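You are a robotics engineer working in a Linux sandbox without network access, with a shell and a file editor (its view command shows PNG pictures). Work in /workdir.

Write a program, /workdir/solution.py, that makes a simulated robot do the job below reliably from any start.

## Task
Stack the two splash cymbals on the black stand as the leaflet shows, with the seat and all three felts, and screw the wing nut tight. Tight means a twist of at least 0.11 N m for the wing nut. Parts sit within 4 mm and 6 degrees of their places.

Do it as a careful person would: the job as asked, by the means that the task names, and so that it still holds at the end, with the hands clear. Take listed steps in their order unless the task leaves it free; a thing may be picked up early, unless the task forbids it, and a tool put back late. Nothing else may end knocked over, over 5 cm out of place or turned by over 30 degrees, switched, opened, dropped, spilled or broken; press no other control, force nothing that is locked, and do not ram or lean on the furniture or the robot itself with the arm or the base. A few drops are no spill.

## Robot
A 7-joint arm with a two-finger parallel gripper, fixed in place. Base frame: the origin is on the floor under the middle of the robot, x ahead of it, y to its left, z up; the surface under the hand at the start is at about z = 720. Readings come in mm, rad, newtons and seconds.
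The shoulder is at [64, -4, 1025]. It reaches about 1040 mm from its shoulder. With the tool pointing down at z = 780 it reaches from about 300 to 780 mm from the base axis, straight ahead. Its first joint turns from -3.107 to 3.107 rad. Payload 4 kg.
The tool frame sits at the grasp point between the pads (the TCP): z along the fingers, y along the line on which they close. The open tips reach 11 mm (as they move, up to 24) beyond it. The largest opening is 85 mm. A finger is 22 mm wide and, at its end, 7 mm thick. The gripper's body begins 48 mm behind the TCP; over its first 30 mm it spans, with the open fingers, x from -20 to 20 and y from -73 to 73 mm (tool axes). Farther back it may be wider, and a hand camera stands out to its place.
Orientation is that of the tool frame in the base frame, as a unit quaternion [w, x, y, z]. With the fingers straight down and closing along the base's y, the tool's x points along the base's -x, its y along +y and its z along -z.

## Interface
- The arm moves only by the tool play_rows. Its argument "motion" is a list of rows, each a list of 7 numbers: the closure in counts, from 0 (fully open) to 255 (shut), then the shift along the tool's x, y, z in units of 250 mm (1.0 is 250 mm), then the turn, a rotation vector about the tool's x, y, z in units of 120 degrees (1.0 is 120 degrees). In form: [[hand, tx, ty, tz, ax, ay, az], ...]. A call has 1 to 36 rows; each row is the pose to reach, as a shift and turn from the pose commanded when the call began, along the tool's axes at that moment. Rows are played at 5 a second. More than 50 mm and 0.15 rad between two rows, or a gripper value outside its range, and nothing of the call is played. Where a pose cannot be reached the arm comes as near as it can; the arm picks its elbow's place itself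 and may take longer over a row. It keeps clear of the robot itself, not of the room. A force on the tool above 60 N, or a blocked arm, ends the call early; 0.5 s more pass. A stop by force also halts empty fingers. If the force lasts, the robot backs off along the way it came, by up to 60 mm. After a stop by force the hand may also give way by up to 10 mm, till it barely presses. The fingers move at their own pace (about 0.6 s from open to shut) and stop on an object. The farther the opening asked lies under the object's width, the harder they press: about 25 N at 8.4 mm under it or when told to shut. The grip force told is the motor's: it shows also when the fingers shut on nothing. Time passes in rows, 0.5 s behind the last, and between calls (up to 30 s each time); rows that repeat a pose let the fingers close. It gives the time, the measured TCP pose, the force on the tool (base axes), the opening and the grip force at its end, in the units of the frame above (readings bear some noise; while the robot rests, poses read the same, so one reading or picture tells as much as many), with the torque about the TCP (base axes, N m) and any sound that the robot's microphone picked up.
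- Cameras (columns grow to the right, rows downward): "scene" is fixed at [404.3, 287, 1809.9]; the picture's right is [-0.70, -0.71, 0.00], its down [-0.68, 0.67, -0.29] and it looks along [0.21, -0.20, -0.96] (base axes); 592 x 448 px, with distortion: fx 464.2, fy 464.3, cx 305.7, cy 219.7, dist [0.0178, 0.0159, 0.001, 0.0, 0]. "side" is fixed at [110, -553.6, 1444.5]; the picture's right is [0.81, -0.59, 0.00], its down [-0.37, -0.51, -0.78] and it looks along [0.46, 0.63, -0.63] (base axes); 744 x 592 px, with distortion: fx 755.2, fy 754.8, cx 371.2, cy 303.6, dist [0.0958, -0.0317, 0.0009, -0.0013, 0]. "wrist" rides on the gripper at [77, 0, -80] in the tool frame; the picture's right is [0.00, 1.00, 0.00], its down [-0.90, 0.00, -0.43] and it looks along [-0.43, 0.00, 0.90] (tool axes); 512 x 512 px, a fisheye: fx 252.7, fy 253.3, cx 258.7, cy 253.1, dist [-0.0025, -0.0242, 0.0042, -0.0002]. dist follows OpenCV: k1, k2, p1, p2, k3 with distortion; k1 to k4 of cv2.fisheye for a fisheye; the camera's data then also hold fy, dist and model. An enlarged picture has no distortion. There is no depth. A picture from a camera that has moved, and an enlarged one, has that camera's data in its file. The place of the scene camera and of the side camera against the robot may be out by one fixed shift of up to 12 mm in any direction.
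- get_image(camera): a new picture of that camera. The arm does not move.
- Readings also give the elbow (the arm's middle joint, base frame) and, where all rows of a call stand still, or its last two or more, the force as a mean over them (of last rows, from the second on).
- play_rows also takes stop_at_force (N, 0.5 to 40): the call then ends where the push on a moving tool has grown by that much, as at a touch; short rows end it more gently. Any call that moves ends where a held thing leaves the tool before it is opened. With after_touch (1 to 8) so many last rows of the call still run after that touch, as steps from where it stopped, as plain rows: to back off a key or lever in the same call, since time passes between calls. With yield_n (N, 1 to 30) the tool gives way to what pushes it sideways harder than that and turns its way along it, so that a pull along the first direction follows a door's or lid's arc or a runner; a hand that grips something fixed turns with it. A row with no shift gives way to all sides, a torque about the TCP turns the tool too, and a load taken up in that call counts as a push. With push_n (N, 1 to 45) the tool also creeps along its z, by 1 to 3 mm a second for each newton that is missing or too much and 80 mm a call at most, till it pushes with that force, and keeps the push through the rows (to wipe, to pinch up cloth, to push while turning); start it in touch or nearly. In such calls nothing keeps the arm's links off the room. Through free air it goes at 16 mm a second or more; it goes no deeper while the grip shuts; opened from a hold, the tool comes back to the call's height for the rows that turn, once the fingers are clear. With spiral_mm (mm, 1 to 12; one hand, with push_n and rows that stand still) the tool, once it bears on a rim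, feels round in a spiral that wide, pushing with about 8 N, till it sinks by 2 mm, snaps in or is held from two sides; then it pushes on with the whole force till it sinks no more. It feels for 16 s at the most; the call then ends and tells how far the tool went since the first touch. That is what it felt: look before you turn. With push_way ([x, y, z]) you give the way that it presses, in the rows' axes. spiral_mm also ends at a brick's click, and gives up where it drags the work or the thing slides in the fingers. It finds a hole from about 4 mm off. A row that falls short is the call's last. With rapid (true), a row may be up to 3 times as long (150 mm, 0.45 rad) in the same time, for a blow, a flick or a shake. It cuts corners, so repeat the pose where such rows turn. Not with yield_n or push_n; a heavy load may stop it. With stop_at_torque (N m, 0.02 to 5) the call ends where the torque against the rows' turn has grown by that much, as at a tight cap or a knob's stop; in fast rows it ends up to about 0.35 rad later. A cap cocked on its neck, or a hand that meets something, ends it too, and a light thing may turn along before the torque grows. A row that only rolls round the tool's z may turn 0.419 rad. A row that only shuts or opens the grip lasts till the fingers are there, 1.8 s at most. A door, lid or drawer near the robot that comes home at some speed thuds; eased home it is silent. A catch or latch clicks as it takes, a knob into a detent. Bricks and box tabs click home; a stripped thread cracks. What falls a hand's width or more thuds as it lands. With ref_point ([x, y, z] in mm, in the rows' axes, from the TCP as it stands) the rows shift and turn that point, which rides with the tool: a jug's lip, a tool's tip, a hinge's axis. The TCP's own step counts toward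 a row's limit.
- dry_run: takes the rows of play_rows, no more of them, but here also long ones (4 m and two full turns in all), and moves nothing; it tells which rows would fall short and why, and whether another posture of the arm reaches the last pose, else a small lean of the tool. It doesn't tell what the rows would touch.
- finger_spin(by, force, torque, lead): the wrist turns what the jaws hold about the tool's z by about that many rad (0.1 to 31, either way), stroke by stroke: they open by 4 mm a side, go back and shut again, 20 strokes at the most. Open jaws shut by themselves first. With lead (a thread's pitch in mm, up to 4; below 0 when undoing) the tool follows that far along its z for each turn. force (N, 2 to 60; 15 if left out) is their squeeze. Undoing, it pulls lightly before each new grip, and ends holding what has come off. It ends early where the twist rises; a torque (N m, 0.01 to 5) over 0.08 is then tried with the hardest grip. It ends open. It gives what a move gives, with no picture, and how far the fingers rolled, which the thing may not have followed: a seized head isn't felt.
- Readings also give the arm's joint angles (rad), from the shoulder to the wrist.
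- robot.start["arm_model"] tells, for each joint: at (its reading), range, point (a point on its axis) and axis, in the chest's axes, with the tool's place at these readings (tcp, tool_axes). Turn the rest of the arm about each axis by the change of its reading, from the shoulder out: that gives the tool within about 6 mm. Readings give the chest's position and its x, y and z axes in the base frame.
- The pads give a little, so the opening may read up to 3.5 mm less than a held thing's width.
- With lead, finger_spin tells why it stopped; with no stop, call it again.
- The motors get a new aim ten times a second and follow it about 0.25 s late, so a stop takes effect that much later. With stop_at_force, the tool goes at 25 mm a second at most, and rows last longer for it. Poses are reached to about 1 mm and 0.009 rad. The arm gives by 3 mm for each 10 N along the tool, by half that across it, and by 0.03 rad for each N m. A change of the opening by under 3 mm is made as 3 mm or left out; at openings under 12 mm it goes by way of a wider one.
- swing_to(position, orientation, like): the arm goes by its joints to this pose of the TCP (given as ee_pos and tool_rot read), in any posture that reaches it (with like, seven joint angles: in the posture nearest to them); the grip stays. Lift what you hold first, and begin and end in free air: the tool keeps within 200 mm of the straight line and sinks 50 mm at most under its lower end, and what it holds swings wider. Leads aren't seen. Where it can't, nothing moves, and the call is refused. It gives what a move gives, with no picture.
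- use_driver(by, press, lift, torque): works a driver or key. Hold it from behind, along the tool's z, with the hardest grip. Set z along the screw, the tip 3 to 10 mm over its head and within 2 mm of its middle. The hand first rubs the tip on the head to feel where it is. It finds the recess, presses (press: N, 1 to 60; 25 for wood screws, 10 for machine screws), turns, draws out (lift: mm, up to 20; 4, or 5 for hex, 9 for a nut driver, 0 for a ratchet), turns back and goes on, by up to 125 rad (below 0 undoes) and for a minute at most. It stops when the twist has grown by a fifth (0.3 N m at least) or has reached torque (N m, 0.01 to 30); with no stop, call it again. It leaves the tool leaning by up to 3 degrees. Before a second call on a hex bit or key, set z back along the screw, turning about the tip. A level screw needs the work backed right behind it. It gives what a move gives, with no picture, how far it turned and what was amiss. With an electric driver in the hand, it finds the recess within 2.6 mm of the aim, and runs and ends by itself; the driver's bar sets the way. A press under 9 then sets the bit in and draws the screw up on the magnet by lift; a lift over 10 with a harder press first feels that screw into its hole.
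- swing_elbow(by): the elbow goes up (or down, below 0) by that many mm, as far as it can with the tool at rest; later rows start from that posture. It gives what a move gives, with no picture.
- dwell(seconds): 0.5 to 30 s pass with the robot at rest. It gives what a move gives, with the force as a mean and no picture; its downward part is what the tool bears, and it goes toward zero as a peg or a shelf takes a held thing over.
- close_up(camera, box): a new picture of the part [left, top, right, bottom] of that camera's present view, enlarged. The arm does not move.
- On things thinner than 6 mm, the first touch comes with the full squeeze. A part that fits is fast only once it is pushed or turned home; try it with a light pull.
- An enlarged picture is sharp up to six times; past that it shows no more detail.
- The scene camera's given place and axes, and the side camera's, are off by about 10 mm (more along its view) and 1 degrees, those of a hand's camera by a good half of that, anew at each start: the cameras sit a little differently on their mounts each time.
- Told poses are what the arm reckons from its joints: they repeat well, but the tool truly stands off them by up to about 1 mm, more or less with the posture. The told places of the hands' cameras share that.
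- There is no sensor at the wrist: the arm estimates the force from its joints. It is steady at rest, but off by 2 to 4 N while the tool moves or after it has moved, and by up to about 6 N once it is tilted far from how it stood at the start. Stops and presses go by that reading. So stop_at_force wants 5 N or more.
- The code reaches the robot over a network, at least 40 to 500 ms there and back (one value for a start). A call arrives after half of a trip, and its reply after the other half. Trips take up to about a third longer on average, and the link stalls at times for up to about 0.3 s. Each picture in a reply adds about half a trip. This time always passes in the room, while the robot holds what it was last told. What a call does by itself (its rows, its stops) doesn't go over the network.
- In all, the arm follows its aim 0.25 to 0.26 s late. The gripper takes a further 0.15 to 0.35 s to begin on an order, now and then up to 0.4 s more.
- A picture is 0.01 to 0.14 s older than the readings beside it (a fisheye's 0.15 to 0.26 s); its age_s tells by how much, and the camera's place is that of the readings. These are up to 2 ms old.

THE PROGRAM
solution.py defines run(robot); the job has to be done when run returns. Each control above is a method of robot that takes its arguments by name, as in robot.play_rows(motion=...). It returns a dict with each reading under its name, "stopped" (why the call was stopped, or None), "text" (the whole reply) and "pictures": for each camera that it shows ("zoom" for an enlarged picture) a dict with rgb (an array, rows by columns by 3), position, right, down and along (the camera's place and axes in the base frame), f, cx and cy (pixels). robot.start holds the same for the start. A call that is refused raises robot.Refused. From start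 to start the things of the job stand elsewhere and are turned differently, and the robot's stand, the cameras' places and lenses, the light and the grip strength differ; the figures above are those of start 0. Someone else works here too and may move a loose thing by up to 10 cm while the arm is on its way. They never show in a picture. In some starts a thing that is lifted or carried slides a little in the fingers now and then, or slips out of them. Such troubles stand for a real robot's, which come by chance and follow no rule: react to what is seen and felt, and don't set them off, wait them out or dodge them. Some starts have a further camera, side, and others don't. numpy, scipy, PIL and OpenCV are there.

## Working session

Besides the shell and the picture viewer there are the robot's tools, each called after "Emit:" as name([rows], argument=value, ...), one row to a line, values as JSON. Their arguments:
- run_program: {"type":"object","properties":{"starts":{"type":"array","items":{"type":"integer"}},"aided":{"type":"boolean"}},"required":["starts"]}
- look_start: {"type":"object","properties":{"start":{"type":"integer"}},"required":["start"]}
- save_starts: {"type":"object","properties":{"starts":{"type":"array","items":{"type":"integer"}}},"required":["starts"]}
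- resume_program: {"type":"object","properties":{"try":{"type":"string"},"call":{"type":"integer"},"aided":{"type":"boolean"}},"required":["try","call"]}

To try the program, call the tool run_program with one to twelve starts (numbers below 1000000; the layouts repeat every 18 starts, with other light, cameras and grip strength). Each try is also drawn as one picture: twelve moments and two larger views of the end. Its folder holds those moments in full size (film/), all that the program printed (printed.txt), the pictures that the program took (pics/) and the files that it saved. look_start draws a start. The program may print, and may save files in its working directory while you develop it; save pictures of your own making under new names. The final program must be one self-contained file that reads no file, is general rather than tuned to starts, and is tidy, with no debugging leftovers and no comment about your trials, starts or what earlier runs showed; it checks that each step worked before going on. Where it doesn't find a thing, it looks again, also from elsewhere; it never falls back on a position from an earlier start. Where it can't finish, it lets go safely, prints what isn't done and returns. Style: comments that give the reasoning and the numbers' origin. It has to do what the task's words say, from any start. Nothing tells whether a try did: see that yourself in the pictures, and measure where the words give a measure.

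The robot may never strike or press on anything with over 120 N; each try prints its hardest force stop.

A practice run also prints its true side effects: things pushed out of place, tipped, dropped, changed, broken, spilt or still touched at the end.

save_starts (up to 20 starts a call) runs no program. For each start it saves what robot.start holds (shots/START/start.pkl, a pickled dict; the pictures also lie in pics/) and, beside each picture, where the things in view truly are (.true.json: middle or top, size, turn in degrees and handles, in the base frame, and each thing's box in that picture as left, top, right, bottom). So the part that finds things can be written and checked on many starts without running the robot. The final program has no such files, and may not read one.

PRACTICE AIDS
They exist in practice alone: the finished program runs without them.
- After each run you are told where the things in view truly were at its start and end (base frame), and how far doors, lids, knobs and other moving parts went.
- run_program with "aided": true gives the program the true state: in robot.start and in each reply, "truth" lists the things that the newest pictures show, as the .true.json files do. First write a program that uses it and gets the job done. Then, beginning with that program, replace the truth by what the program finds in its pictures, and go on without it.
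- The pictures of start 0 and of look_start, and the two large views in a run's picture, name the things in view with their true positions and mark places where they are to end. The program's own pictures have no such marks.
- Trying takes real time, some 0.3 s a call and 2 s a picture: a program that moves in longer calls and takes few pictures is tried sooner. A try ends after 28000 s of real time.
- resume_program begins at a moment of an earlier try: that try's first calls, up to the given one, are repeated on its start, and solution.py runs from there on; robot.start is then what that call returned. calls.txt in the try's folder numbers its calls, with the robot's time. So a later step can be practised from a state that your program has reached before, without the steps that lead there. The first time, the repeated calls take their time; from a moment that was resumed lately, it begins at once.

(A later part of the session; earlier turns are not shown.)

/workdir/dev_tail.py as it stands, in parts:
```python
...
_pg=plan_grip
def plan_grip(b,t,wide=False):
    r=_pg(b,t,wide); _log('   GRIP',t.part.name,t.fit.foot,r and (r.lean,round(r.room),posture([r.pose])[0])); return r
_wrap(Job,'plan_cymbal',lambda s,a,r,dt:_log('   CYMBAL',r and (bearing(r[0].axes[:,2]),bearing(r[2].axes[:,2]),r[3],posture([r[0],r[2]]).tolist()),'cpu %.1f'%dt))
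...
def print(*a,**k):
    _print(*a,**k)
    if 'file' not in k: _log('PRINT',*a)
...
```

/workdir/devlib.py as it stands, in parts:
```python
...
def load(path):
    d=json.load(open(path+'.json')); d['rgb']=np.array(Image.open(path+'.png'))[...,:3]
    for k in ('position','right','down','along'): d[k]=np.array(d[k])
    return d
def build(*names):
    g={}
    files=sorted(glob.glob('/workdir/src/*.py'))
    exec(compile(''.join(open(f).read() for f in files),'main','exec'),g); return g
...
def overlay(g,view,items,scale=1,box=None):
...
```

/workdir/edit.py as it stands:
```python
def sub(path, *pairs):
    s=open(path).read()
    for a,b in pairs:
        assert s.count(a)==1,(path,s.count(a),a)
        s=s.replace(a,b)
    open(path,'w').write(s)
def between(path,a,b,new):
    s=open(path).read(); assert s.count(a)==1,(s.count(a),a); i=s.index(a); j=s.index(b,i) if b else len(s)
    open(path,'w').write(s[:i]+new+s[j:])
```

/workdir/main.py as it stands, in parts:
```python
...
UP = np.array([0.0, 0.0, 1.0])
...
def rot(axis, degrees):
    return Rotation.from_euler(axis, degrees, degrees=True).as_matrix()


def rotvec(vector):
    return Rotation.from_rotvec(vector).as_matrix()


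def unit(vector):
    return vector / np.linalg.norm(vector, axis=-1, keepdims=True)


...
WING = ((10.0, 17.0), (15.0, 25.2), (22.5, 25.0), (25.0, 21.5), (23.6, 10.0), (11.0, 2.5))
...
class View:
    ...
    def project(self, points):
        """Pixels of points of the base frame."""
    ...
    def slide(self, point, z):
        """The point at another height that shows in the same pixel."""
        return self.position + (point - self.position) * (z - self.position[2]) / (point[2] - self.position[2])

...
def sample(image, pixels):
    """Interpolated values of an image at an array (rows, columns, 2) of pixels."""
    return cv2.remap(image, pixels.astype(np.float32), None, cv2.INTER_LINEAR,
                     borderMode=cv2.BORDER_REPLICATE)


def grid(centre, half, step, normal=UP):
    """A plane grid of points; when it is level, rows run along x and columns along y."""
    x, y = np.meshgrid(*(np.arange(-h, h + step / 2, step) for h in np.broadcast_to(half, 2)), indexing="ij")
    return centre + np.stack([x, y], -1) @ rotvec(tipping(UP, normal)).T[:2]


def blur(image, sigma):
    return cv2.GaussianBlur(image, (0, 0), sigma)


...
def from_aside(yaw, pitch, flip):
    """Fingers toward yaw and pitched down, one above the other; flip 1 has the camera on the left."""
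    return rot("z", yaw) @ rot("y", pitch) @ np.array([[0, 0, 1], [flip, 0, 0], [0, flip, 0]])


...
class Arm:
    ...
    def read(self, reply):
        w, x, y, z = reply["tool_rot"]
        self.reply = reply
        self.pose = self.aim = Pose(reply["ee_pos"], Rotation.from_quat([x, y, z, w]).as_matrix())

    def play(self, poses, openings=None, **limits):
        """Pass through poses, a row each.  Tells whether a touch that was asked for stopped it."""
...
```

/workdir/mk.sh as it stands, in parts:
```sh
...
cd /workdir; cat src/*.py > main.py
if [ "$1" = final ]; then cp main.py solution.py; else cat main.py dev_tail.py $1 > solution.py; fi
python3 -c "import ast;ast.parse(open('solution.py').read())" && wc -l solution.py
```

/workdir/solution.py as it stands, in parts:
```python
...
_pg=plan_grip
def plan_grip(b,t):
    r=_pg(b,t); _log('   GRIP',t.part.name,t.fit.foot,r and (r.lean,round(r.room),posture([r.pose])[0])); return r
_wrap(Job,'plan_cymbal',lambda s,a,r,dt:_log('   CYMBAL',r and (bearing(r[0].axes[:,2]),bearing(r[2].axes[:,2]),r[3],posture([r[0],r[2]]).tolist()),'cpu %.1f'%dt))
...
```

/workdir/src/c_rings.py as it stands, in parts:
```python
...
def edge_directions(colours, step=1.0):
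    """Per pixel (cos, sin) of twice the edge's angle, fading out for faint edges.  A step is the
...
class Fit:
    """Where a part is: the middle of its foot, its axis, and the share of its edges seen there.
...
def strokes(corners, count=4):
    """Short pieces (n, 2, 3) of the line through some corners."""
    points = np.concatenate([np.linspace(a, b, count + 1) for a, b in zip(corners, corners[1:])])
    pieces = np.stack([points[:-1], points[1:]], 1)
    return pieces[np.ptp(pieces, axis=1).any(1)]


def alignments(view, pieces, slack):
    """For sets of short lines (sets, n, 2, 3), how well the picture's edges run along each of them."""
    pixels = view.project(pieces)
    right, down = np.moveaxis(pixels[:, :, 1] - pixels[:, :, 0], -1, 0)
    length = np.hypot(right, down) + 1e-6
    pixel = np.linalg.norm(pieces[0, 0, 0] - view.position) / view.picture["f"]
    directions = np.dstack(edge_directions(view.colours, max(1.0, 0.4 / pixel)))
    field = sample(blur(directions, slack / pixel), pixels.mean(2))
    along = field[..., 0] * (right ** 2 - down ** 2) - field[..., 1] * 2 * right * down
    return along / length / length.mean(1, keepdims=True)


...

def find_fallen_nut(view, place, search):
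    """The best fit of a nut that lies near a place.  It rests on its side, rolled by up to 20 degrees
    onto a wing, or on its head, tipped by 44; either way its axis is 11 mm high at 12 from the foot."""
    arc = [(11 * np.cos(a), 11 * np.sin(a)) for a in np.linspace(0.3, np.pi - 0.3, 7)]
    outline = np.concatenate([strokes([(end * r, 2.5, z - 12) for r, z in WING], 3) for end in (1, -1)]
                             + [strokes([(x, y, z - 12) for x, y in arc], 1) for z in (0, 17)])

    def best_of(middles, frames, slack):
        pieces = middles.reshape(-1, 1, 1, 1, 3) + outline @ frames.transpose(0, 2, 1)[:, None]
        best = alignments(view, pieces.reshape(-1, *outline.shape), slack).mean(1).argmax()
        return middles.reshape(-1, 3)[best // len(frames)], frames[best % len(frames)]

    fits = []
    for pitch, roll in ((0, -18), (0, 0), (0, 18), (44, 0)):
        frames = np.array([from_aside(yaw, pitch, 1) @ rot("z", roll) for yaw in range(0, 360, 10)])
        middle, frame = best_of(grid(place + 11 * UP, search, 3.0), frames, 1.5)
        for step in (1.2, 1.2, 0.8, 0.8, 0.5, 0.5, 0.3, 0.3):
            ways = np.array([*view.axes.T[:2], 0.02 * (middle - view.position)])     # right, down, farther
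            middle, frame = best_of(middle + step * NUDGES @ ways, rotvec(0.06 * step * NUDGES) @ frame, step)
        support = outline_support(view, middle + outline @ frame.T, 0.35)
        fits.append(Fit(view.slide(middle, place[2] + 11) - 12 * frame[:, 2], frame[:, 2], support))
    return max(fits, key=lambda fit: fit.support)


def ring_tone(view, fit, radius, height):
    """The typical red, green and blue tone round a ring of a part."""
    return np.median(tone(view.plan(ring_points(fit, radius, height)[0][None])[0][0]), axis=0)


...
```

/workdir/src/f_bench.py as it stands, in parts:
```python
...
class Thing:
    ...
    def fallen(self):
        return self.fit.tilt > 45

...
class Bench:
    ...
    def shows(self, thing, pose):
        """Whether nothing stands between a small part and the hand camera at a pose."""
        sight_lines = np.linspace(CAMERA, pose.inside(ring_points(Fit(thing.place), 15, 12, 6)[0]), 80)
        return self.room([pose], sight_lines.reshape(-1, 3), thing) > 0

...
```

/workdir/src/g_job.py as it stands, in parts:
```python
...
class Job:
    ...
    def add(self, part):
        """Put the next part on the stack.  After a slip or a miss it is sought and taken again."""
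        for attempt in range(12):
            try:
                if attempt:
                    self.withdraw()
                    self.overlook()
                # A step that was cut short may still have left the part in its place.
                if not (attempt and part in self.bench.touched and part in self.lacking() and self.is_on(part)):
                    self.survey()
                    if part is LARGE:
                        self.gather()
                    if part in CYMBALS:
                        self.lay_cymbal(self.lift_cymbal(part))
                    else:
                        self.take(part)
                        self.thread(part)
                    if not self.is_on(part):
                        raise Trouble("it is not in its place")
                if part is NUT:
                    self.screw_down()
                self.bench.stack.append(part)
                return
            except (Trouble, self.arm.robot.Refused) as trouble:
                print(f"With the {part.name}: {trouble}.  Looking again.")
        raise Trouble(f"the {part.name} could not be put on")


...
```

```bash
cd /workdir && python3 - <<'E'
from edit import sub
sub('dev_tail.py',("def plan_grip(b,t):\n    r=_pg(b,t);","def plan_grip(b,t,wide=False):\n    r=_pg(b,t,wide);"))
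E
for s in 87 76 40 42; do echo == $s; f=runs/025_start$s/log.txt; n=$(grep -n "left the tool\|DROPPED" $f | tail -1 | cut -d: -f1); sed -n "$n,\$p" $f | grep "TRUE wing\|PRINT\|GRIP\|sight<\|BENCH" | grep -v "FIND\|close_up" | sed 's/array(.*//; s/identify<//; s/With the wing nut: //; s/Looking again.//; s/cpu.*//; s/BENCH \[[^]]*\]/BENCH/' | tr -s ' ' | uniq | cut -c1-130 | head -22; done
```

```text
== 87
 437.4 PRINT stopped in row 5: the held thing left the tool; the commanded pose is now the measured one. 
 447.5 BENCH [('wing', [848.0, 59.0], 'FALLEN')] 
 447.5 GRIP wing nut [839.6 50.4 731.2] (35, 8, 
 462.9 FALLEN f128 sight<pick [853.1 60.7 731. ] dir 56 tilt 88 sup 0.72
 462.9 PRINT the wing nut is no longer where it was. 
 476.8 BENCH [] 
 489.6 BENCH [] 
 503.4 BENCH [('wing', [459.0, -531.0], 'FALLEN')] 
 503.4 GRIP wing nut [ 453. -532.8 741.3] (5, 99, 
 513.6 FALLEN f143 sight<pick [ 450.8 -541.7 731. ] dir -167 tilt 141 sup 0.06
 513.6 PRINT the wing nut is no longer where it was. 
 524.2 BENCH [] 
 537.2 BENCH [] 
 551.5 BENCH [('wing', [461.0, -523.0], 'FALLEN')] 
 551.5 GRIP wing nut [ 455. -525.4 741.3] (15, 76, 
 561.5 FALLEN f158 sight<pick [ 454. -533.4 731. ] dir -144 tilt 133 sup 0.05
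 561.5 PRINT the wing nut is no longer where it was. 
 572.3 BENCH [] 
 585.2 BENCH [] 
 599.4 BENCH [] 
 622.4 BENCH [] 
 645.4 BENCH [] 
== 76
 382.2 PRINT DROPPED at [729. 140.] 830
 388.1 BENCH [('wing', [859.0, 146.0], 'FALLEN')] 
 388.1 GRIP wing nut [851.1 136.4 731.3] (25, 19, 
 399.7 FALLEN f121 sight<pick [862.1 144.6 731. ] dir 53 tilt 86 sup 0.87
 404.4 FALLEN f123 sight<pick [874.8 152.1 731. ] dir -33 tilt 116 sup 0.74
 404.4 PRINT the wing nut has moved. 
 416.5 BENCH [('wing', [875.0, 152.0], 'FALLEN')] 
 416.5 GRIP wing nut [865.8 157.9 736.3] (25, 14, 
 428.7 FALLEN f127 sight<pick [861. 145.1 731. ] dir 52 tilt 85 sup 0.90
 428.7 PRINT the wing nut has moved. 
 442.2 BENCH [('wing', [861.0, 145.0], 'FALLEN')] 
 442.2 GRIP wing nut [853.6 135.7 730. ] (25, 17, 
 453.2 FALLEN f131 sight<pick [861.6 145. 731. ] dir 53 tilt 86 sup 0.83
 457.8 FALLEN f133 sight<pick [875. 152.4 731. ] dir -46 tilt 114 sup 0.71
 457.8 PRINT the wing nut is no longer where it was. 
 470.2 BENCH [] 
 491.6 BENCH [] 
 514.4 BENCH [] 
 533.9 BENCH [] 
 558.6 BENCH [('wing', [364.0, 109.0], 'FALLEN')] 
 558.6 GRIP wing nut [373.1 110.6 739.1] (0, 99, 
 568.5 FALLEN f205 sight<pick [348.9 113.9 731. ] dir 177 tilt 86 sup 0.41
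== 40
 509.1 PRINT DROPPED at [711. 135.] 830
 515.8 BENCH [('wing', [664.0, 183.0], 'FALLEN')] 
 515.8 GRIP wing nut [671.1 177.3 739.1] (0, 18, 
 523.9 FALLEN f157 sight<pick [666.3 182.7 731. ] dir 140 tilt 133 sup 0.82
 528.1 FALLEN f159 sight<pick [666.4 183.1 731. ] dir 139 tilt 133 sup 0.73
 533.7 TRUE wing nut [665.0, 189.0, 731.0] tilt 129 yaw -144.0 [713.0, 748.0]
 535.1 TRUE wing nut [664.0, 188.0, 773.0] tilt 129 yaw -144.0 [756.0, 791.0]
 536.9 TRUE wing nut [665.0, 188.0, 923.0] tilt 129 yaw -144.0 [906.0, 940.0]
 541.9 TRUE wing nut [705.0, 67.0, 941.0] tilt 124 yaw -53.0 [913.0, 970.0]
 543.1 TRUE wing nut [705.0, 68.0, 1012.0] tilt 124 yaw -53.0 [983.0, 1041.0]
 544.9 TRUE wing nut [635.0, 69.0, 941.0] tilt 124 yaw -53.0 [912.0, 970.0]
 546.2 TRUE wing nut [635.0, 68.0, 1012.0] tilt 124 yaw -53.0 [983.0, 1041.0]
 548.0 TRUE wing nut [564.0, 68.0, 941.0] tilt 124 yaw -53.0 [912.0, 970.0]
 555.1 TRUE wing nut [644.0, 156.0, 929.0] tilt 85 yaw 77.0 [912.0, 945.0]
 556.9 TRUE wing nut [644.0, 155.0, 748.0] tilt 85 yaw 78.0 [732.0, 765.0]
 558.3 TRUE wing nut [645.0, 155.0, 744.0] tilt 84 yaw 78.0 [727.0, 760.0]
 559.9 TRUE wing nut [658.0, 155.0, 730.0] tilt 134 yaw 74.0 [714.0, 747.0]
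 571.3 BENCH [('wing', [656.0, 156.0], 'FALLEN')] 
 571.3 GRIP wing nut [647.2 158.6 739.1] (0, 17, 
 579.1 FALLEN f164 sight<pick [658.5 156.3 731. ] dir -18 tilt 133 sup 0.71
 579.1 PRINT the wing nut is no longer where it was. 
 587.2 BENCH [] 
== 42
 299.5 PRINT stopped in row 6: the held thing left the tool; the commanded pose is now the measured one. 
 307.6 BENCH [('wing', [563.0, -51.0], 'FALLEN')] 
 307.6 GRIP wing nut [555.5 -59.2 736.5] (0, 15, 
 319.6 FALLEN f127 sight<pick [558.6 -53. 731. ] dir 56 tilt 142 sup 0.57
 319.6 PRINT the wing nut is no longer where it was. 
 330.9 BENCH [] 
 351.1 BENCH [] 
 372.7 BENCH [('wing', [481.0, -473.0], 'FALLEN')] 
 372.7 GRIP wing nut [ 469.3 -473. 731. ] (5, 99, 
 387.4 FALLEN f172 sight<pick [ 496.5 -486.3 731. ] dir -106 tilt 122 sup 0.21
 387.4 PRINT the wing nut is no longer where it was. 
 396.4 BENCH [] 
 417.9 BENCH [] 
 440.0 BENCH [('wing', [611.0, -473.0], 'FALLEN')] 
 440.0 GRIP wing nut [ 622.3 -470.2 732.1] (15, 99, 
 462.6 FALLEN f217 sight<pick [ 594.4 -488.3 731. ] dir -71 tilt 132 sup 0.20
 462.6 PRINT the wing nut is no longer where it was. 
 474.0 BENCH [] 
 494.7 BENCH [] 
 517.2 BENCH [('wing', [432.0, -470.0], 'FALLEN')] 
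 517.2 GRIP wing nut [ 443.6 -470.6 730.8] (15, 99, 
 545.8 FALLEN f268 sight<pick [ 423.8 -486.7 731. ] dir -21 tilt 136 sup 0.34
```

```bash
cd /workdir && cat tools_m.py | head -20; cat > tmp/mg.py <<'E'
import sys,glob,re; sys.path.insert(0,'/workdir')
from PIL import Image, ImageDraw
def mg(items,out,n=4,size=330):
    im=Image.new('RGB',(n*size,((len(items)+n-1)//n)*size))
    for i,(f,t) in enumerate(items):
        p=(Image.open(f) if isinstance(f,str) else Image.fromarray(f)).convert('RGB'); p.thumbnail((size,size)) if max(p.size)>size else None
        ImageDraw.Draw(p).text((3,3),t,fill=(255,0,0)); im.paste(p,((i%n)*size,(i//n)*size))
    im.save(out)
if __name__=='__main__':
    items=[]
    for a in sys.argv[1:]:
        r,n=a.split(':'); items.append((glob.glob(f'runs/{r}/f{int(n):03d}_*')[0],a))
    mg(items,'tmp/m.png')
E
for s in 87 76 40 42; do grep "FALLEN.*find_grey" runs/025_start$s/log.txt | awk -v s=$s '$NF>0.72{print s,$3,$5,$6,$7,$NF}' | head -9 | tr '\n' ';'; echo; done
python3 tmp/mg.py 025_start87:128 025_start76:121 025_start76:123 025_start40:164 025_start42:127 025_start87:143 025_start76:205 025_start42:172
```

```text
import pickle, json, numpy as np, cv2
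from PIL import Image
def montage(ims, cols, path, size=None):
    if size: ims=[cv2.resize(i,size,interpolation=cv2.INTER_AREA if size[0]<i.shape[1] else cv2.INTER_CUBIC) for i in ims]
    h=max(i.shape[0] for i in ims); w=max(i.shape[1] for i in ims)
    rows=(len(ims)+cols-1)//cols
    M=np.zeros((rows*h,cols*w,3),np.uint8)
    for k,i in enumerate(ims):
        M[k//cols*h:k//cols*h+i.shape[0],k%cols*w:k%cols*w+i.shape[1]]=i
    Image.fromarray(M).save(path)
def show(run,names,cols=4,size=(440,440),out='tmp/a.png'):
    def L(n):
        i=np.array(Image.open(f'runs/{run}/{n}.png'))[...,:3]; h,w=i.shape[:2]; m=min(h,w)
        return i[(h-m)//2:(h-m)//2+m,(w-m)//2:(w-m)//2+m]
    montage([L(n) for n in names],cols,out,size)
87 f117 [746. 64.8 731. 0.80;87 f125 [847.8 59.2 731. 0.82;87 f131 [847.6 59.2 731. 0.81;87 f136 [847.8 58.9 731. 0.82;87 f146 [847.8 59.4 731. 0.83;87 f151 [847.8 59. 731. 0.82;87 f156 [ 460.6 -522.9 0.73;87 f161 [847.5 59.3 731. 0.81;87 f166 [847.8 59.1 731. 0.83;
76 f119 [858.6 145.8 731. 0.93;76 f136 [858.2 145.8 731. 0.92;76 f138 [858.3 145.8 731. 0.93;76 f152 [857.7 145.6 731. 0.91;76 f154 [857.5 145.6 731. 0.93;76 f186 [861.9 144.2 731. 0.89;76 f200 [861.9 144.5 731. 0.85;76 f203 [364.4 109.1 731. 0.73;76 f208 [858.5 145.8 731. 0.92;
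40 f129 [ 477.7 -300.3 0.93;40 f140 [ 790.5 -247.2 0.86;40 f155 [664.5 183.2 731. 0.84;40 f162 [655.7 156.2 731. 0.83;40 f167 [655.6 156.3 731. 0.82;40 f182 [655.5 156.7 731. 0.82;40 f195 [657.8 157.9 731. 0.88;40 f224 [1021.4 -168.9 731. 0.75;40 f229 [655.8 156.8 731. 0.81;
42 f117 [541. -95.8 731. 0.74;42 f124 [562.6 -51.3 731. 0.77;42 f132 [562.6 -51.5 731. 0.76;42 f147 [562.6 -51.3 731. 0.77;42 f164 [565. -51.3 731. 0.88;42 f170 [ 481.3 -472.5 0.89;42 f177 [562.2 -51.6 731. 0.78;42 f209 [564. -50.5 731. 0.88;42 f215 [ 610.6 -472.7 0.90;
```

View /workdir/tmp/m.png

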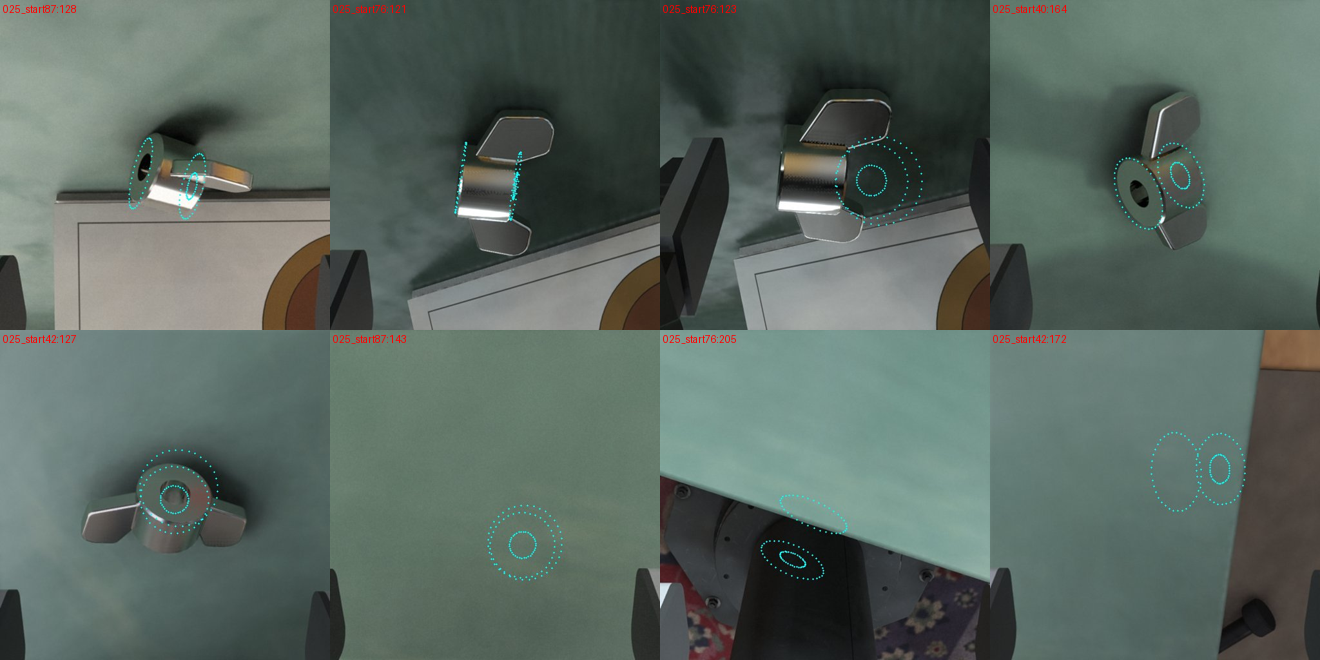

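```bash
cd /workdir && cat > tmp/ds.py <<'E'
import sys; sys.path.insert(0,'/workdir')
from devlib import *
import os,random
g=build(); out=[]; random.seed(1)
for d in sorted(glob.glob('runs/02[0-5]_start*')+glob.glob('runs/019_start*')):
    run=d[5:]
    if not os.path.exists(d+'/data.pkl') or 'FALLEN f' not in open(d+'/log.txt').read(): continue
    D,M=pickle.load(open(d+'/data.pkl','rb'))
    J=[(f[:-5],json.load(open(f))) for f in sorted(glob.glob(d+'/pics/*_zoom.json'))]
    k=0; nut=None; seen=[]
    for r in D:
        for t in r['truth'] or []:
            if t['name']=='wing nut': nut=t
        q=r['picture']
        for j in range(k,len(J)):
            p=J[j][1]
            if all(np.allclose(p[a],q[a],atol=t) for a,t in (('along',2e-3),('position',.2),('f',.2),('cx',.2),('cy',.2))): k=j; break
        else: continue
        if r['tag']!='fallen' or nut is None: continue
        place=r['guess'][0]; c=np.array(nut['centre']); dist=np.abs(c-place)[:2].max()
        if c[2]<745 and dist<r['search']+3 and nut['tilt']>45: lab=1
        elif dist>r['search']+50 or c[2]>800: lab=0
        else: continue
        key=np.r_[place[:2],r['pos']]
        if any(np.abs(key-s).max()<6 for s in seen): continue
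        seen.append(key)
        if lab==0 and r['support']<0.6 and random.random()>0.15: continue
        out.append(dict(run=run,n=r['n'],file=J[k][0],pos=r['pos'],axes=r['axes'],place=place,search=r['search'],lab=lab,nut=nut,old=(r['foot'],r['axis'],r['support'])))
pickle.dump(out,open('tmp/fallen.pkl','wb'))
print(len(out),sum(o['lab'] for o in out))
for l in (0,1): print(l,np.percentile([o['old'][2] for o in out if o['lab']==l],[0,5,25,50,75,95,100]))
E
python3 tmp/ds.py
```

```text
398 205
0 [0.19 0.37 0.52 0.62 0.69 0.78 0.9 ]
1 [0.36 0.66 0.78 0.84 0.88 0.92 0.94]
```

```bash
cd /workdir && cp -r src src_v3 && cat > tmp/e4.py <<'E'
import sys; sys.path.insert(0,'.')
from edit import sub, between
between('src/c_rings.py','def alignments(','def ring_tone(','''def edge_field(view, spot, slack):
    """A picture's edge directions, each spread by some slack (mm) as seen at a spot."""
    pixel = np.linalg.norm(spot - view.position) / view.picture["f"]
    return blur(np.dstack(edge_directions(view.colours, max(1.0, 0.4 / pixel))), slack / pixel)


def alignments(view, field, pieces):
    """For sets of short lines (sets, n, 2, 3), how well the picture's edges run along each of them."""
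    pixels = view.project(pieces)
    right, down = np.moveaxis(pixels[:, :, 1] - pixels[:, :, 0], -1, 0)
    length = np.hypot(right, down) + 1e-6
    edges = sample(field, pixels.mean(2))
    along = edges[..., 0] * (right ** 2 - down ** 2) - edges[..., 1] * 2 * right * down
    return along / length / length.mean(1, keepdims=True)


NUDGES = np.array(list(product((0, -1, 1), repeat=3)))


def outline_support(view, outline, play):
    """The share of an outline that has an edge along it, within some play."""
    field = edge_field(view, outline[0, 0], 0.2)
    return float(alignments(view, field, outline + play * NUDGES[:, None, None]).max(0).mean())


def find_wings(view, nut):
    """The direction of an upright nut's wings, and how much of their outline shows."""
    def face(side, corners):
        return np.concatenate([strokes([(end * r, 2.5 * side, z) for r, z in corners]) for end in (1, -1)])

    angles = np.arange(0.0, 180, 2)
    both = np.concatenate([face(1, WING[:-1]), face(-1, WING[:-1])])
    turned = np.array([nut.foot + both @ rot("z", angle).T for angle in angles])
    angle = angles[alignments(view, edge_field(view, nut.foot, 0.5), turned).mean(1).argmax()]
    near = np.sign((view.position - nut.foot) @ rot("z", angle)[:, 1])
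    in_view = np.concatenate([face(near, WING[:-1]), face(-near, WING[:3])])
    return float(angle), outline_support(view, nut.foot + in_view @ rot("z", angle).T, 0.6)


NUT_EDGES = np.concatenate(
    [strokes([(end * r, side, z) for r, z in WING], 3) for end in (1, -1) for side in (2.5, -2.5)]
    + [strokes([(radius * np.cos(a), radius * np.sin(a), z) for a in np.linspace(0, 2 * np.pi, 17)], 1)
       for radius in (10.8, 4.3) for z in (0, 17)])


def nut_outline(sight):
    """The edges of a nut that show from a direction of its own frame, about the point 12 mm up its axis."""
    side = 11 * unit(np.cross(sight, UP) + 1e-9)
    edges = np.concatenate([NUT_EDGES, strokes([side, side + 17 * UP]), strokes([-side, 17 * UP - side])])
    # An edge is hidden where the line of sight from it passes through the body or a wing.
    x, y, z = (edges.mean(1) + np.arange(1.5, 40, 1.5)[:, None, None] * sight).T
    in_body = (np.hypot(x, y) < 10.4) & (z > 0.2) & (z < 16.8)
    in_wing = (np.abs(y) < 2.3) & np.all([(r1 - r0) * (z - z0) < (z1 - z0) * (np.abs(x) - r0) for (r0, z0), (r1, z1)
                                          in zip(WING, WING[1:] + WING[:1])], axis=0)
    return edges[~(in_body | in_wing).any(1)] - 12 * UP


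def find_fallen_nut(view, place, search):
    """The best fit of a nut that lies near a place.  It rests on its side, rolled by up to 20 degrees
    onto a wing, or on its head, tipped by 44; either way its axis is 11 mm high at 12 from the foot."""
    fields = {slack: edge_field(view, place, slack) for slack in (1.5, 1.2, 0.8, 0.5, 0.3)}

    def outline(middle, frame):
        return nut_outline(unit(view.position - middle) @ frame)

    def best_of(middles, frames, slack):
        middles = middles.reshape(-1, 3)
        pieces = outline(middles.mean(0), frames[0]) @ frames.transpose(0, 2, 1)[:, None]
        sets = (middles[:, None, None, None] + pieces).reshape(-1, *pieces.shape[1:])
        scores = alignments(view, fields[slack], sets).mean(1)
        return scores.max(), middles[scores.argmax() // len(frames)], frames[scores.argmax() % len(frames)]

    rough = [best_of(grid(place + 11 * UP, search, 3.0), (from_aside(yaw, pitch, 1) @ rot("z", roll))[None], 1.5)
             for pitch, roll in ((0, -18), (0, 0), (0, 18), (44, 0)) for yaw in range(0, 360, 10)]
    fits = []
    for _, middle, frame in sorted(rough, key=lambda guess: -guess[0])[:8]:
        for step in (1.2, 1.2, 0.8, 0.8, 0.5, 0.5, 0.3, 0.3):
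            ways = np.array([*view.axes.T[:2], 0.02 * (middle - view.position)])     # right, down, farther
            _, middle, frame = best_of(middle + step * NUDGES @ ways, rotvec(0.06 * step * NUDGES) @ frame, step)
        support = outline_support(view, middle + outline(middle, frame) @ frame.T, 0.35)
        fits.append(Fit(view.slide(middle, place[2] + 11) - 12 * frame[:, 2], frame[:, 2], support))
    return max(fits, key=lambda fit: fit.support)


''')
E
python3 tmp/e4.py; cat > tmp/ev.py <<'E'
import sys; sys.path.insert(0,'/workdir')
from devlib import *
from multiprocessing import Pool
cv2.setNumThreads(1)
g=build(); S=pickle.load(open('tmp/fallen.pkl','rb'))
def view(o):
    v=g['View'](load(o['file'])); v.position=o['pos']; v.axes=o['axes']; return v
def one(o):
    t=time.process_time(); F=g['find_fallen_nut'](view(o),o['place'],o['search']); return F.foot,F.axis,F.support,time.process_time()-t
def err(o,r):
    n=o['nut']; mid=r[0]+12*r[1]
    return np.hypot(*(mid-n['centre'])[:2]),abs(g['wrap'](g['bearing'](r[1])-n['yaw']-90,180)),abs(np.degrees(np.arccos(r[1][2]))-n['tilt'])
def report(name,R):
    print(name)
    for l in (0,1): print(' ',l,np.percentile([r[2] for o,r in zip(S,R) if o['lab']==l],[0,2,5,25,50,75,95,99,100]))
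    E=np.array([err(o,r) for o,r in zip(S,R) if o['lab']]); print('  err p50/p90',np.percentile(E,50,0),np.percentile(E,90,0),'bad',((E[:,0]>7)|(E[:,1]>14)|(E[:,2]>18)).sum(),len(E))
if __name__=='__main__':
    with Pool(2) as P: R=P.map(one,S,chunksize=8)
    pickle.dump(R,open('tmp/fres.pkl','wb'))
    report('old',[o['old'] for o in S]); report('new',R); print('cpu',np.mean([r[3] for r in R]))
E
time OMP_NUM_THREADS=1 python3 tmp/ev.py
```

```text
old
  0 [0.19 0.29 0.37 0.52 0.62 0.69 0.78 0.89 0.9 ]
  1 [0.36 0.58 0.66 0.78 0.84 0.88 0.92 0.93 0.94]
  err p50/p90 [2.17 1.3  2.19] [4.21 3.53 6.66] bad 7 205
new
  0 [0.23 0.26 0.31 0.42 0.48 0.54 0.62 0.7  0.74]
  1 [0.4  0.52 0.65 0.76 0.79 0.83 0.87 0.9  0.92]
  err p50/p90 [2.41 1.05 1.25] [4.5  3.16 6.06] bad 8 205
cpu 2.0772699847286438
real	7m2.812s
user	12m9.374s
sys	1m37.910s
```

```bash
cd /workdir && cat > tmp/ev2.py <<'E'
import sys; sys.path.insert(0,'/workdir'); sys.path.insert(0,'/workdir/tmp')
from ev import *
from mg import mg
R=pickle.load(open('tmp/fres.pkl','rb'))
items=[]
def pic(o,r):
    v=view(o); im=overlay(g,v,[(g['NUT'].rings+((11,0,g['WHOLE']),),g['Fit'](r[0],r[1]))])
    c=v.project(r[0]+12*r[1]); h=int(50*v.picture['f']/np.linalg.norm(v.position-r[0])); 
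    im=cv2.getRectSubPix(im,(2*h,2*h),tuple(map(float,c))); return cv2.resize(im,(260,260))
for i,(o,r) in enumerate(zip(S,R)):
    e=err(o,r); d=o['pos']-r[0]; el=np.degrees(np.arcsin(d[2]/np.linalg.norm(d)))
    if (o['lab'] and (e[0]>7 or e[1]>14 or e[2]>18 or r[2]<0.62)) or (not o['lab'] and r[2]>0.645):
        print(i,o['run'],o['n'],'lab',o['lab'],'sup %.2f old %.2f'%(r[2],o['old'][2]),np.round(e) if o['lab'] else '',o['nut']['tilt'],'search',o['search'],'dist %.0f el %.0f'%(np.linalg.norm(d),el))
        items.append((pic(o,r),'%d L%d %.2f'%(i,o['lab'],r[2])))
mg(items[:24],'tmp/m.png',6,260)
E
python3 tmp/ev2.py
```

```text
99 023_start70 153 lab 1 sup 0.63 old 0.83 [15.  5. 63.] 134 search 30 dist 548 el 53Traceback (most recent call last):
  File "/workdir/tmp/ev2.py", line 14, in <module>
    items.append((pic(o,r),'%d L%d %.2f'%(i,o['lab'],r[2])))
                  ~~~^^^^^
  File "/workdir/tmp/ev2.py", line 7, in pic
    v=view(o); im=overlay(g,v,[(g['NUT'].rings+((11,0,g['WHOLE']),),g['Fit'](r[0],r[1]))])
                  ~~~~~~~^^^^^^^^^^^^^^^^^^^^^^^^^^^^^^^^^^^^^^^^^^^^^^^^^^^^^^^^^^^^^^^^^
  File "/workdir/devlib.py", line 23, in overlay
    if seen==g['FAR']: P=P[f<0]
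             ~^^^^^^^
KeyError: 'FAR'
```

View /workdir/tmp/m.png

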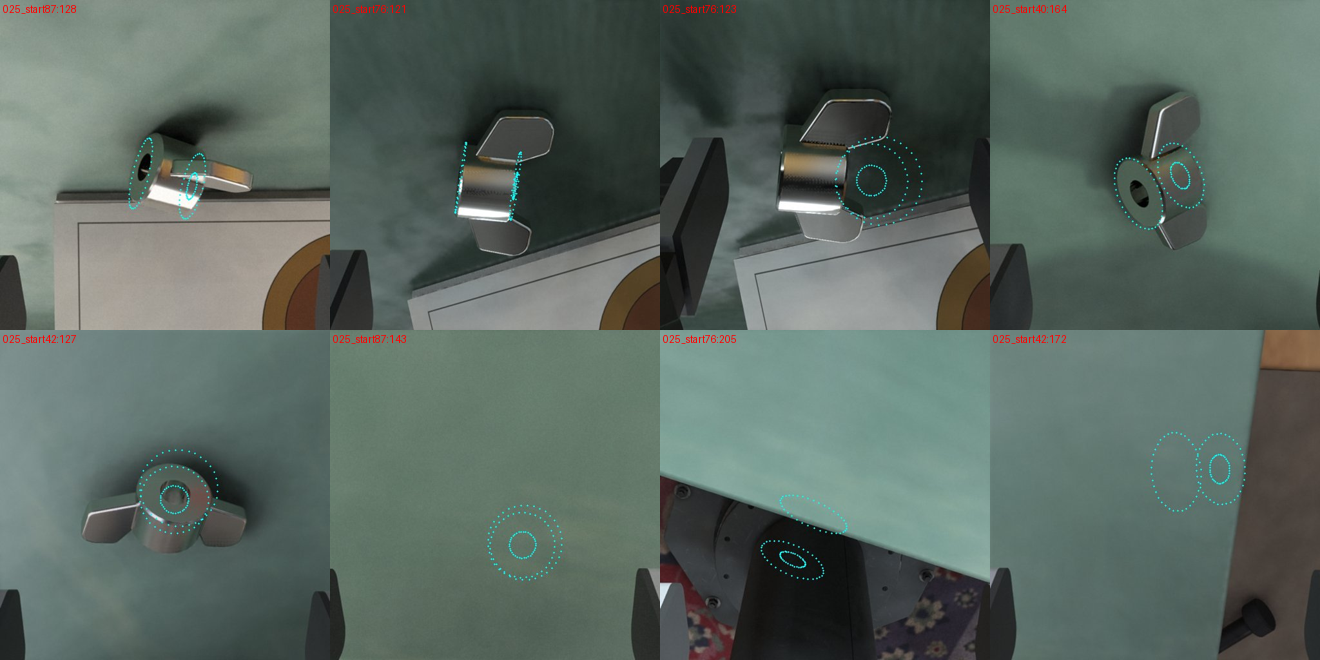

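```bash
cd /workdir && sed -i "/g\['FAR'\]/d" devlib.py && python3 tmp/ev2.py
```

```text
99 023_start70 153 lab 1 sup 0.63 old 0.83 [15.  5. 63.] 134 search 30 dist 548 el 53
136 024_start71 568 lab 0 sup 0.69 old 0.72  0 search 30 dist 648 el 27
138 024_start71 573 lab 0 sup 0.70 old 0.74  0 search 30 dist 666 el 27
141 024_start71 665 lab 0 sup 0.70 old 0.79  0 search 30 dist 666 el 27
169 025_start40 162 lab 1 sup 0.52 old 0.83 [11. 36. 46.] 134 search 30 dist 513 el 59
171 025_start40 167 lab 1 sup 0.52 old 0.82 [10. 36. 40.] 134 search 30 dist 513 el 59
176 025_start40 195 lab 1 sup 0.63 old 0.88 [ 6. 39. 42.] 134 search 30 dist 330 el 62
199 025_start40 405 lab 1 sup 0.48 old 0.54 [3. 0. 3.] 134 search 30 dist 524 el 48
221 025_start42 124 lab 1 sup 0.61 old 0.77 [ 2.  1. 27.] 116 search 30 dist 469 el 73
222 025_start42 127 lab 1 sup 0.40 old 0.57 [11. 62. 27.] 116 search 14 dist 178 el 63
229 025_start42 170 lab 0 sup 0.65 old 0.89  116 search 30 dist 718 el 24
291 025_start76 169 lab 1 sup 0.48 old 0.48 [10. 46.  1.] 90 search 30 dist 463 el 40
359 025_start87 183 lab 1 sup 0.51 old 0.55 [32. 41.  3.] 90 search 30 dist 529 el 34
374 025_start87 335 lab 0 sup 0.74 old 0.76  90 search 30 dist 746 el 32
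```

View /workdir/tmp/m.png

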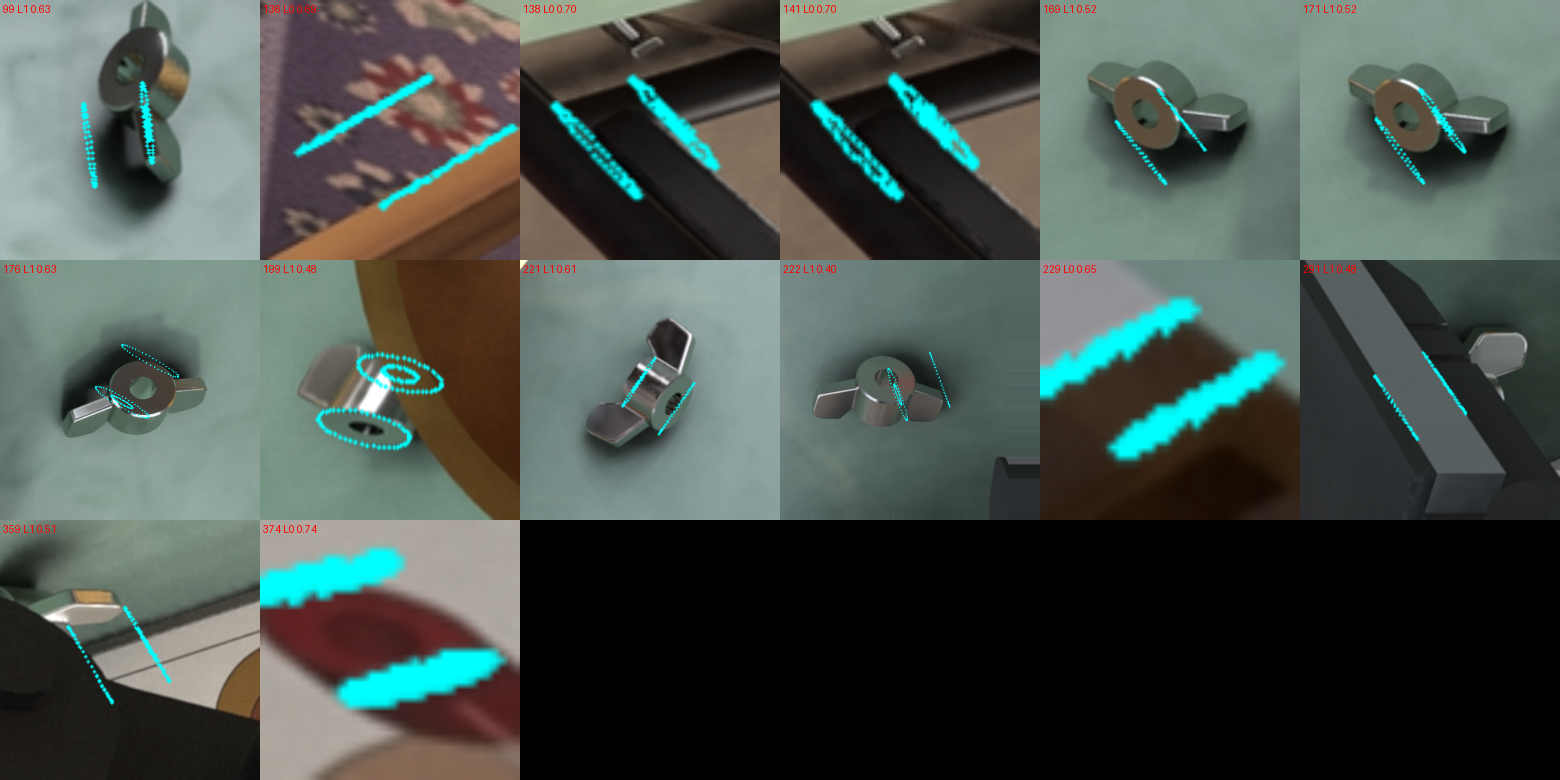

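```bash
cd /workdir && cat > tmp/hull.py <<'E'
import numpy as np
from scipy.spatial import ConvexHull
WING = ((10.0, 17.0), (15.0, 25.2), (22.5, 25.0), (25.0, 21.5), (23.6, 10.0), (11.0, 2.5))
a=np.linspace(0,2*np.pi,361)
P=np.array([(e*r,s,z) for r,z in WING for e in(1,-1) for s in(2.5,-2.5)]+[(11*np.cos(t),11*np.sin(t),z) for t in a for z in(0,17)])
com=np.array([0,0,11.0])
th,ph=np.meshgrid(np.radians(np.arange(0,180.1,1)),np.radians(np.arange(0,90.1,1)),indexing='ij')
U=np.stack([np.sin(th)*np.sin(ph),np.sin(th)*np.cos(ph),np.cos(th)],-1)   # world up in nut frame
H=-((P-com)@U.reshape(-1,3).T).min(0).reshape(th.shape)
from scipy.ndimage import minimum_filter
m=(minimum_filter(H,7,mode='mirror')==H)
seen=set()
for i,j in np.argwhere(m):
    if i in(0,180) and i in seen: continue
    seen.add(i); print('tilt',i,'roll',j,'com height %.1f'%H[i,j],'h12 %.1f'%(H[i,j]+U[i,j,2]))
E
python3 tmp/hull.py; grep -h "TRUE wing" runs/02[0-5]*/log.txt | awk '{gsub(/[\[\],]/,""); if ($7<737) print $9, $7}' | sort -n | uniq -c | awk '$2>30{printf "%s(z%d)x%s ", $2,$3,$1}'
```

```text
tilt 0 roll 0 com height 11.0 h12 12.0
tilt 90 roll 0 com height 11.0 h12 11.0
tilt 90 roll 4 com height 11.0 h12 11.0
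tilt 90 roll 8 com height 11.0 h12 11.0
tilt 90 roll 9 com height 11.0 h12 11.0
tilt 90 roll 10 com height 11.0 h12 11.0
tilt 90 roll 11 com height 11.0 h12 11.0
tilt 90 roll 12 com height 11.0 h12 11.0
tilt 90 roll 13 com height 11.0 h12 11.0
tilt 90 roll 14 com height 11.0 h12 11.0
tilt 90 roll 15 com height 11.0 h12 11.0
tilt 90 roll 17 com height 11.0 h12 11.0
tilt 90 roll 18 com height 11.0 h12 11.0
tilt 90 roll 20 com height 11.0 h12 11.0
tilt 136 roll 0 com height 12.0 h12 11.2
tilt 180 roll 0 com height 14.2 h12 13.2
51(z736)x1 62(z736)x1 82(z733)x1 87(z731)x1 88(z731)x1 89(z731)x6 90(z731)x66 93(z731)x1 101(z734)x1 102(z734)x1 104(z731)x1 104(z735)x1 116(z731)x1 129(z731)x1 133(z730)x4 134(z730)x6 
```

```bash
cd /workdir && python3 - <<'E'
from edit import sub
sub('src/c_rings.py',
("""    rough = [best_of(grid(place + 11 * UP, search, 3.0), (from_aside(yaw, pitch, 1) @ rot("z", roll))[None], 1.5)
             for pitch, roll in ((0, -18), (0, 0), (0, 18), (44, 0)) for yaw in range(0, 360, 10)]
    fits = []
    for _, middle, frame in sorted(rough, key=lambda guess: -guess[0])[:8]:
""","""    places, guesses, fits = grid(place + 11 * UP, search, 2.5), [], []
    for pitch, rolls in ((0, (-18, 0, 18)), (44, (0,))):
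        frames = [from_aside(yaw, pitch, 1) @ rot("z", roll) for yaw in range(0, 360, 10) for roll in rolls]
        guesses += sorted((best_of(places, frame[None], 1.2) for frame in frames), key=lambda guess: guess[0])[-4:]
    for _, middle, frame in guesses:
"""),("(1.5, 1.2, 0.8, 0.5, 0.3)}","(1.2, 0.8, 0.5, 0.3)}"))
E
time OMP_NUM_THREADS=1 python3 tmp/ev.py; python3 tmp/ev2.py
```

```text
old
  0 [0.19 0.29 0.37 0.52 0.62 0.69 0.78 0.89 0.9 ]
  1 [0.36 0.58 0.66 0.78 0.84 0.88 0.92 0.93 0.94]
  err p50/p90 [2.17 1.3  2.19] [4.21 3.53 6.66] bad 7 205
new
  0 [0.22 0.27 0.3  0.4  0.48 0.53 0.63 0.69 0.7 ]
  1 [0.49 0.65 0.69 0.76 0.79 0.83 0.87 0.9  0.91]
  err p50/p90 [2.36 1.1  1.22] [4.37 3.04 5.37] bad 3 205
cpu 2.6496346095452257
131 024_start71 486 lab 0 sup 0.67 old 0.82  0 search 30 dist 573 el 31
136 024_start71 568 lab 0 sup 0.70 old 0.72  0 search 30 dist 640 el 28
137 024_start71 570 lab 0 sup 0.65 old 0.61  0 search 30 dist 564 el 32
138 024_start71 573 lab 0 sup 0.68 old 0.74  0 search 30 dist 666 el 27
141 024_start71 665 lab 0 sup 0.70 old 0.79  0 search 30 dist 669 el 26
199 025_start40 405 lab 1 sup 0.49 old 0.54 [ 7. 67. 34.] 134 search 30 dist 536 el 48
229 025_start42 170 lab 0 sup 0.65 old 0.89  116 search 30 dist 718 el 24
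291 025_start76 169 lab 1 sup 0.53 old 0.48 [12. 46.  1.] 90 search 30 dist 477 el 38
359 025_start87 183 lab 1 sup 0.50 old 0.55 [36. 77. 41.] 90 search 30 dist 531 el 32
374 025_start87 335 lab 0 sup 0.69 old 0.76  90 search 30 dist 746 el 32
real	8m56.114s
user	14m5.018s
sys	3m30.137s
```

```bash
cd /workdir && for s in 83 42 44 45; do echo == $s; f=runs/025_start$s/log.txt; n=$(grep -n "^Traceback\|Traceback" $f | head -1 | cut -d: -f1); head -$n $f | grep "TRUE wing\|BENCH\|GRIP\|nut \[.*sup 0\.[5-9]\|FALLEN f.*sup 0\.[7-9]" | tail -5 | sed 's/array(.*//; s/identify<//; s/cpu.*//' | tr -s ' '| cut -c1-140; done; python3 - <<'E'
import sys; sys.path.insert(0,'tmp')
from ev import *
R=pickle.load(open('tmp/fres.pkl','rb'))
el=lambda o:np.degrees(np.arcsin((o['pos']-o['place'])[2]/np.linalg.norm(o['pos']-o['place'])))
print(np.sort([r[2] for o,r in zip(S,R) if not o['lab'] and el(o)>34])[-10:],np.sort([r[2] for o,r in zip(S,R) if o['lab']])[:12], np.sort([el(o) for o in S if o['lab']])[:8])
E
```

```text
== 83
 498.2 FALLEN f151 find_grey_parts<update [522. 402.6 731. ] dir 93 tilt 88 sup 0.70
 498.2 BENCH [651. -35.3 720. ] [] 
 520.2 BENCH [651. -35.3 720. ] [] 
 539.2 FIND f194 find_grey_parts<update nut [1096. -46.6 720. ] d [24. -4.6 0. ] tilt 0.0 sup 0.67
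 539.2 BENCH [651. -35.3 720. ] [('wing', [1096.0, -47.0], 42.0)] 
== 42
 671.9 FALLEN f369 find_grey_parts<update [ 430.2 -470.1 731. ] dir 179 tilt 89 sup 0.77
 671.9 BENCH [641.8 74.5 720. ] [] 
 690.4 FALLEN f374 find_grey_parts<update [1081.3 -46.3 731. ] dir 60 tilt 107 sup 0.73
 690.4 FIND f377 find_grey_parts<update nut [1083.5 65.1 720. ] d [3.5 1.1 0. ] tilt 0.0 sup 0.56
 690.4 BENCH [641.8 74.5 720. ] [('wing', [1084.0, 65.0], 34.0)] 
== 44
 468.2 FALLEN f159 find_grey_parts<update [514.5 27.9 731. ] dir 55 tilt 135 sup 0.91
 468.2 FALLEN f161 find_grey_parts<update [1020.9 551.1 731. ] dir 121 tilt 75 sup 0.81
 468.2 BENCH [630.7 9.1 720. ] [] 
 488.7 FIND f177 find_grey_parts<update nut [1011.7 -32.5 720. ] d [ 3.7 -0.5 0. ] tilt 0.0 sup 0.64
 488.7 BENCH [630.7 9.1 720. ] [('wing', [1012.0, -32.0], 30.0)] 
== 45
 463.4 TRUE wing nut [590.0, 159.0, 906.0] tilt 18 yaw 24.0 [891.0, 922.0]
 465.3 TRUE wing nut [628.0, -5.0, 731.0] tilt 90 yaw 118.0 [720.0, 742.0]
 466.3 TRUE wing nut [626.0, -1.0, 731.0] tilt 90 yaw 118.0 [712.0, 750.0]
 471.3 FIND f145 find_grey_parts<update nut [630.5 0.3 720. ] d [0.5 4.3 0. ] tilt 0.0 sup 0.57
 471.3 BENCH [710.5 25. 720. ] [('wing', [631.0, 0.0], 132.0)] 
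[0.59 0.59 0.59 0.59 0.6  0.6  0.61 0.61 0.62 0.63] [0.49 0.5  0.53 0.65 0.65 0.66 0.66 0.66 0.67 0.68 0.68 0.69] [32.16 32.24 32.44 33.84 35.94 36.23 37.11 37.23]
```

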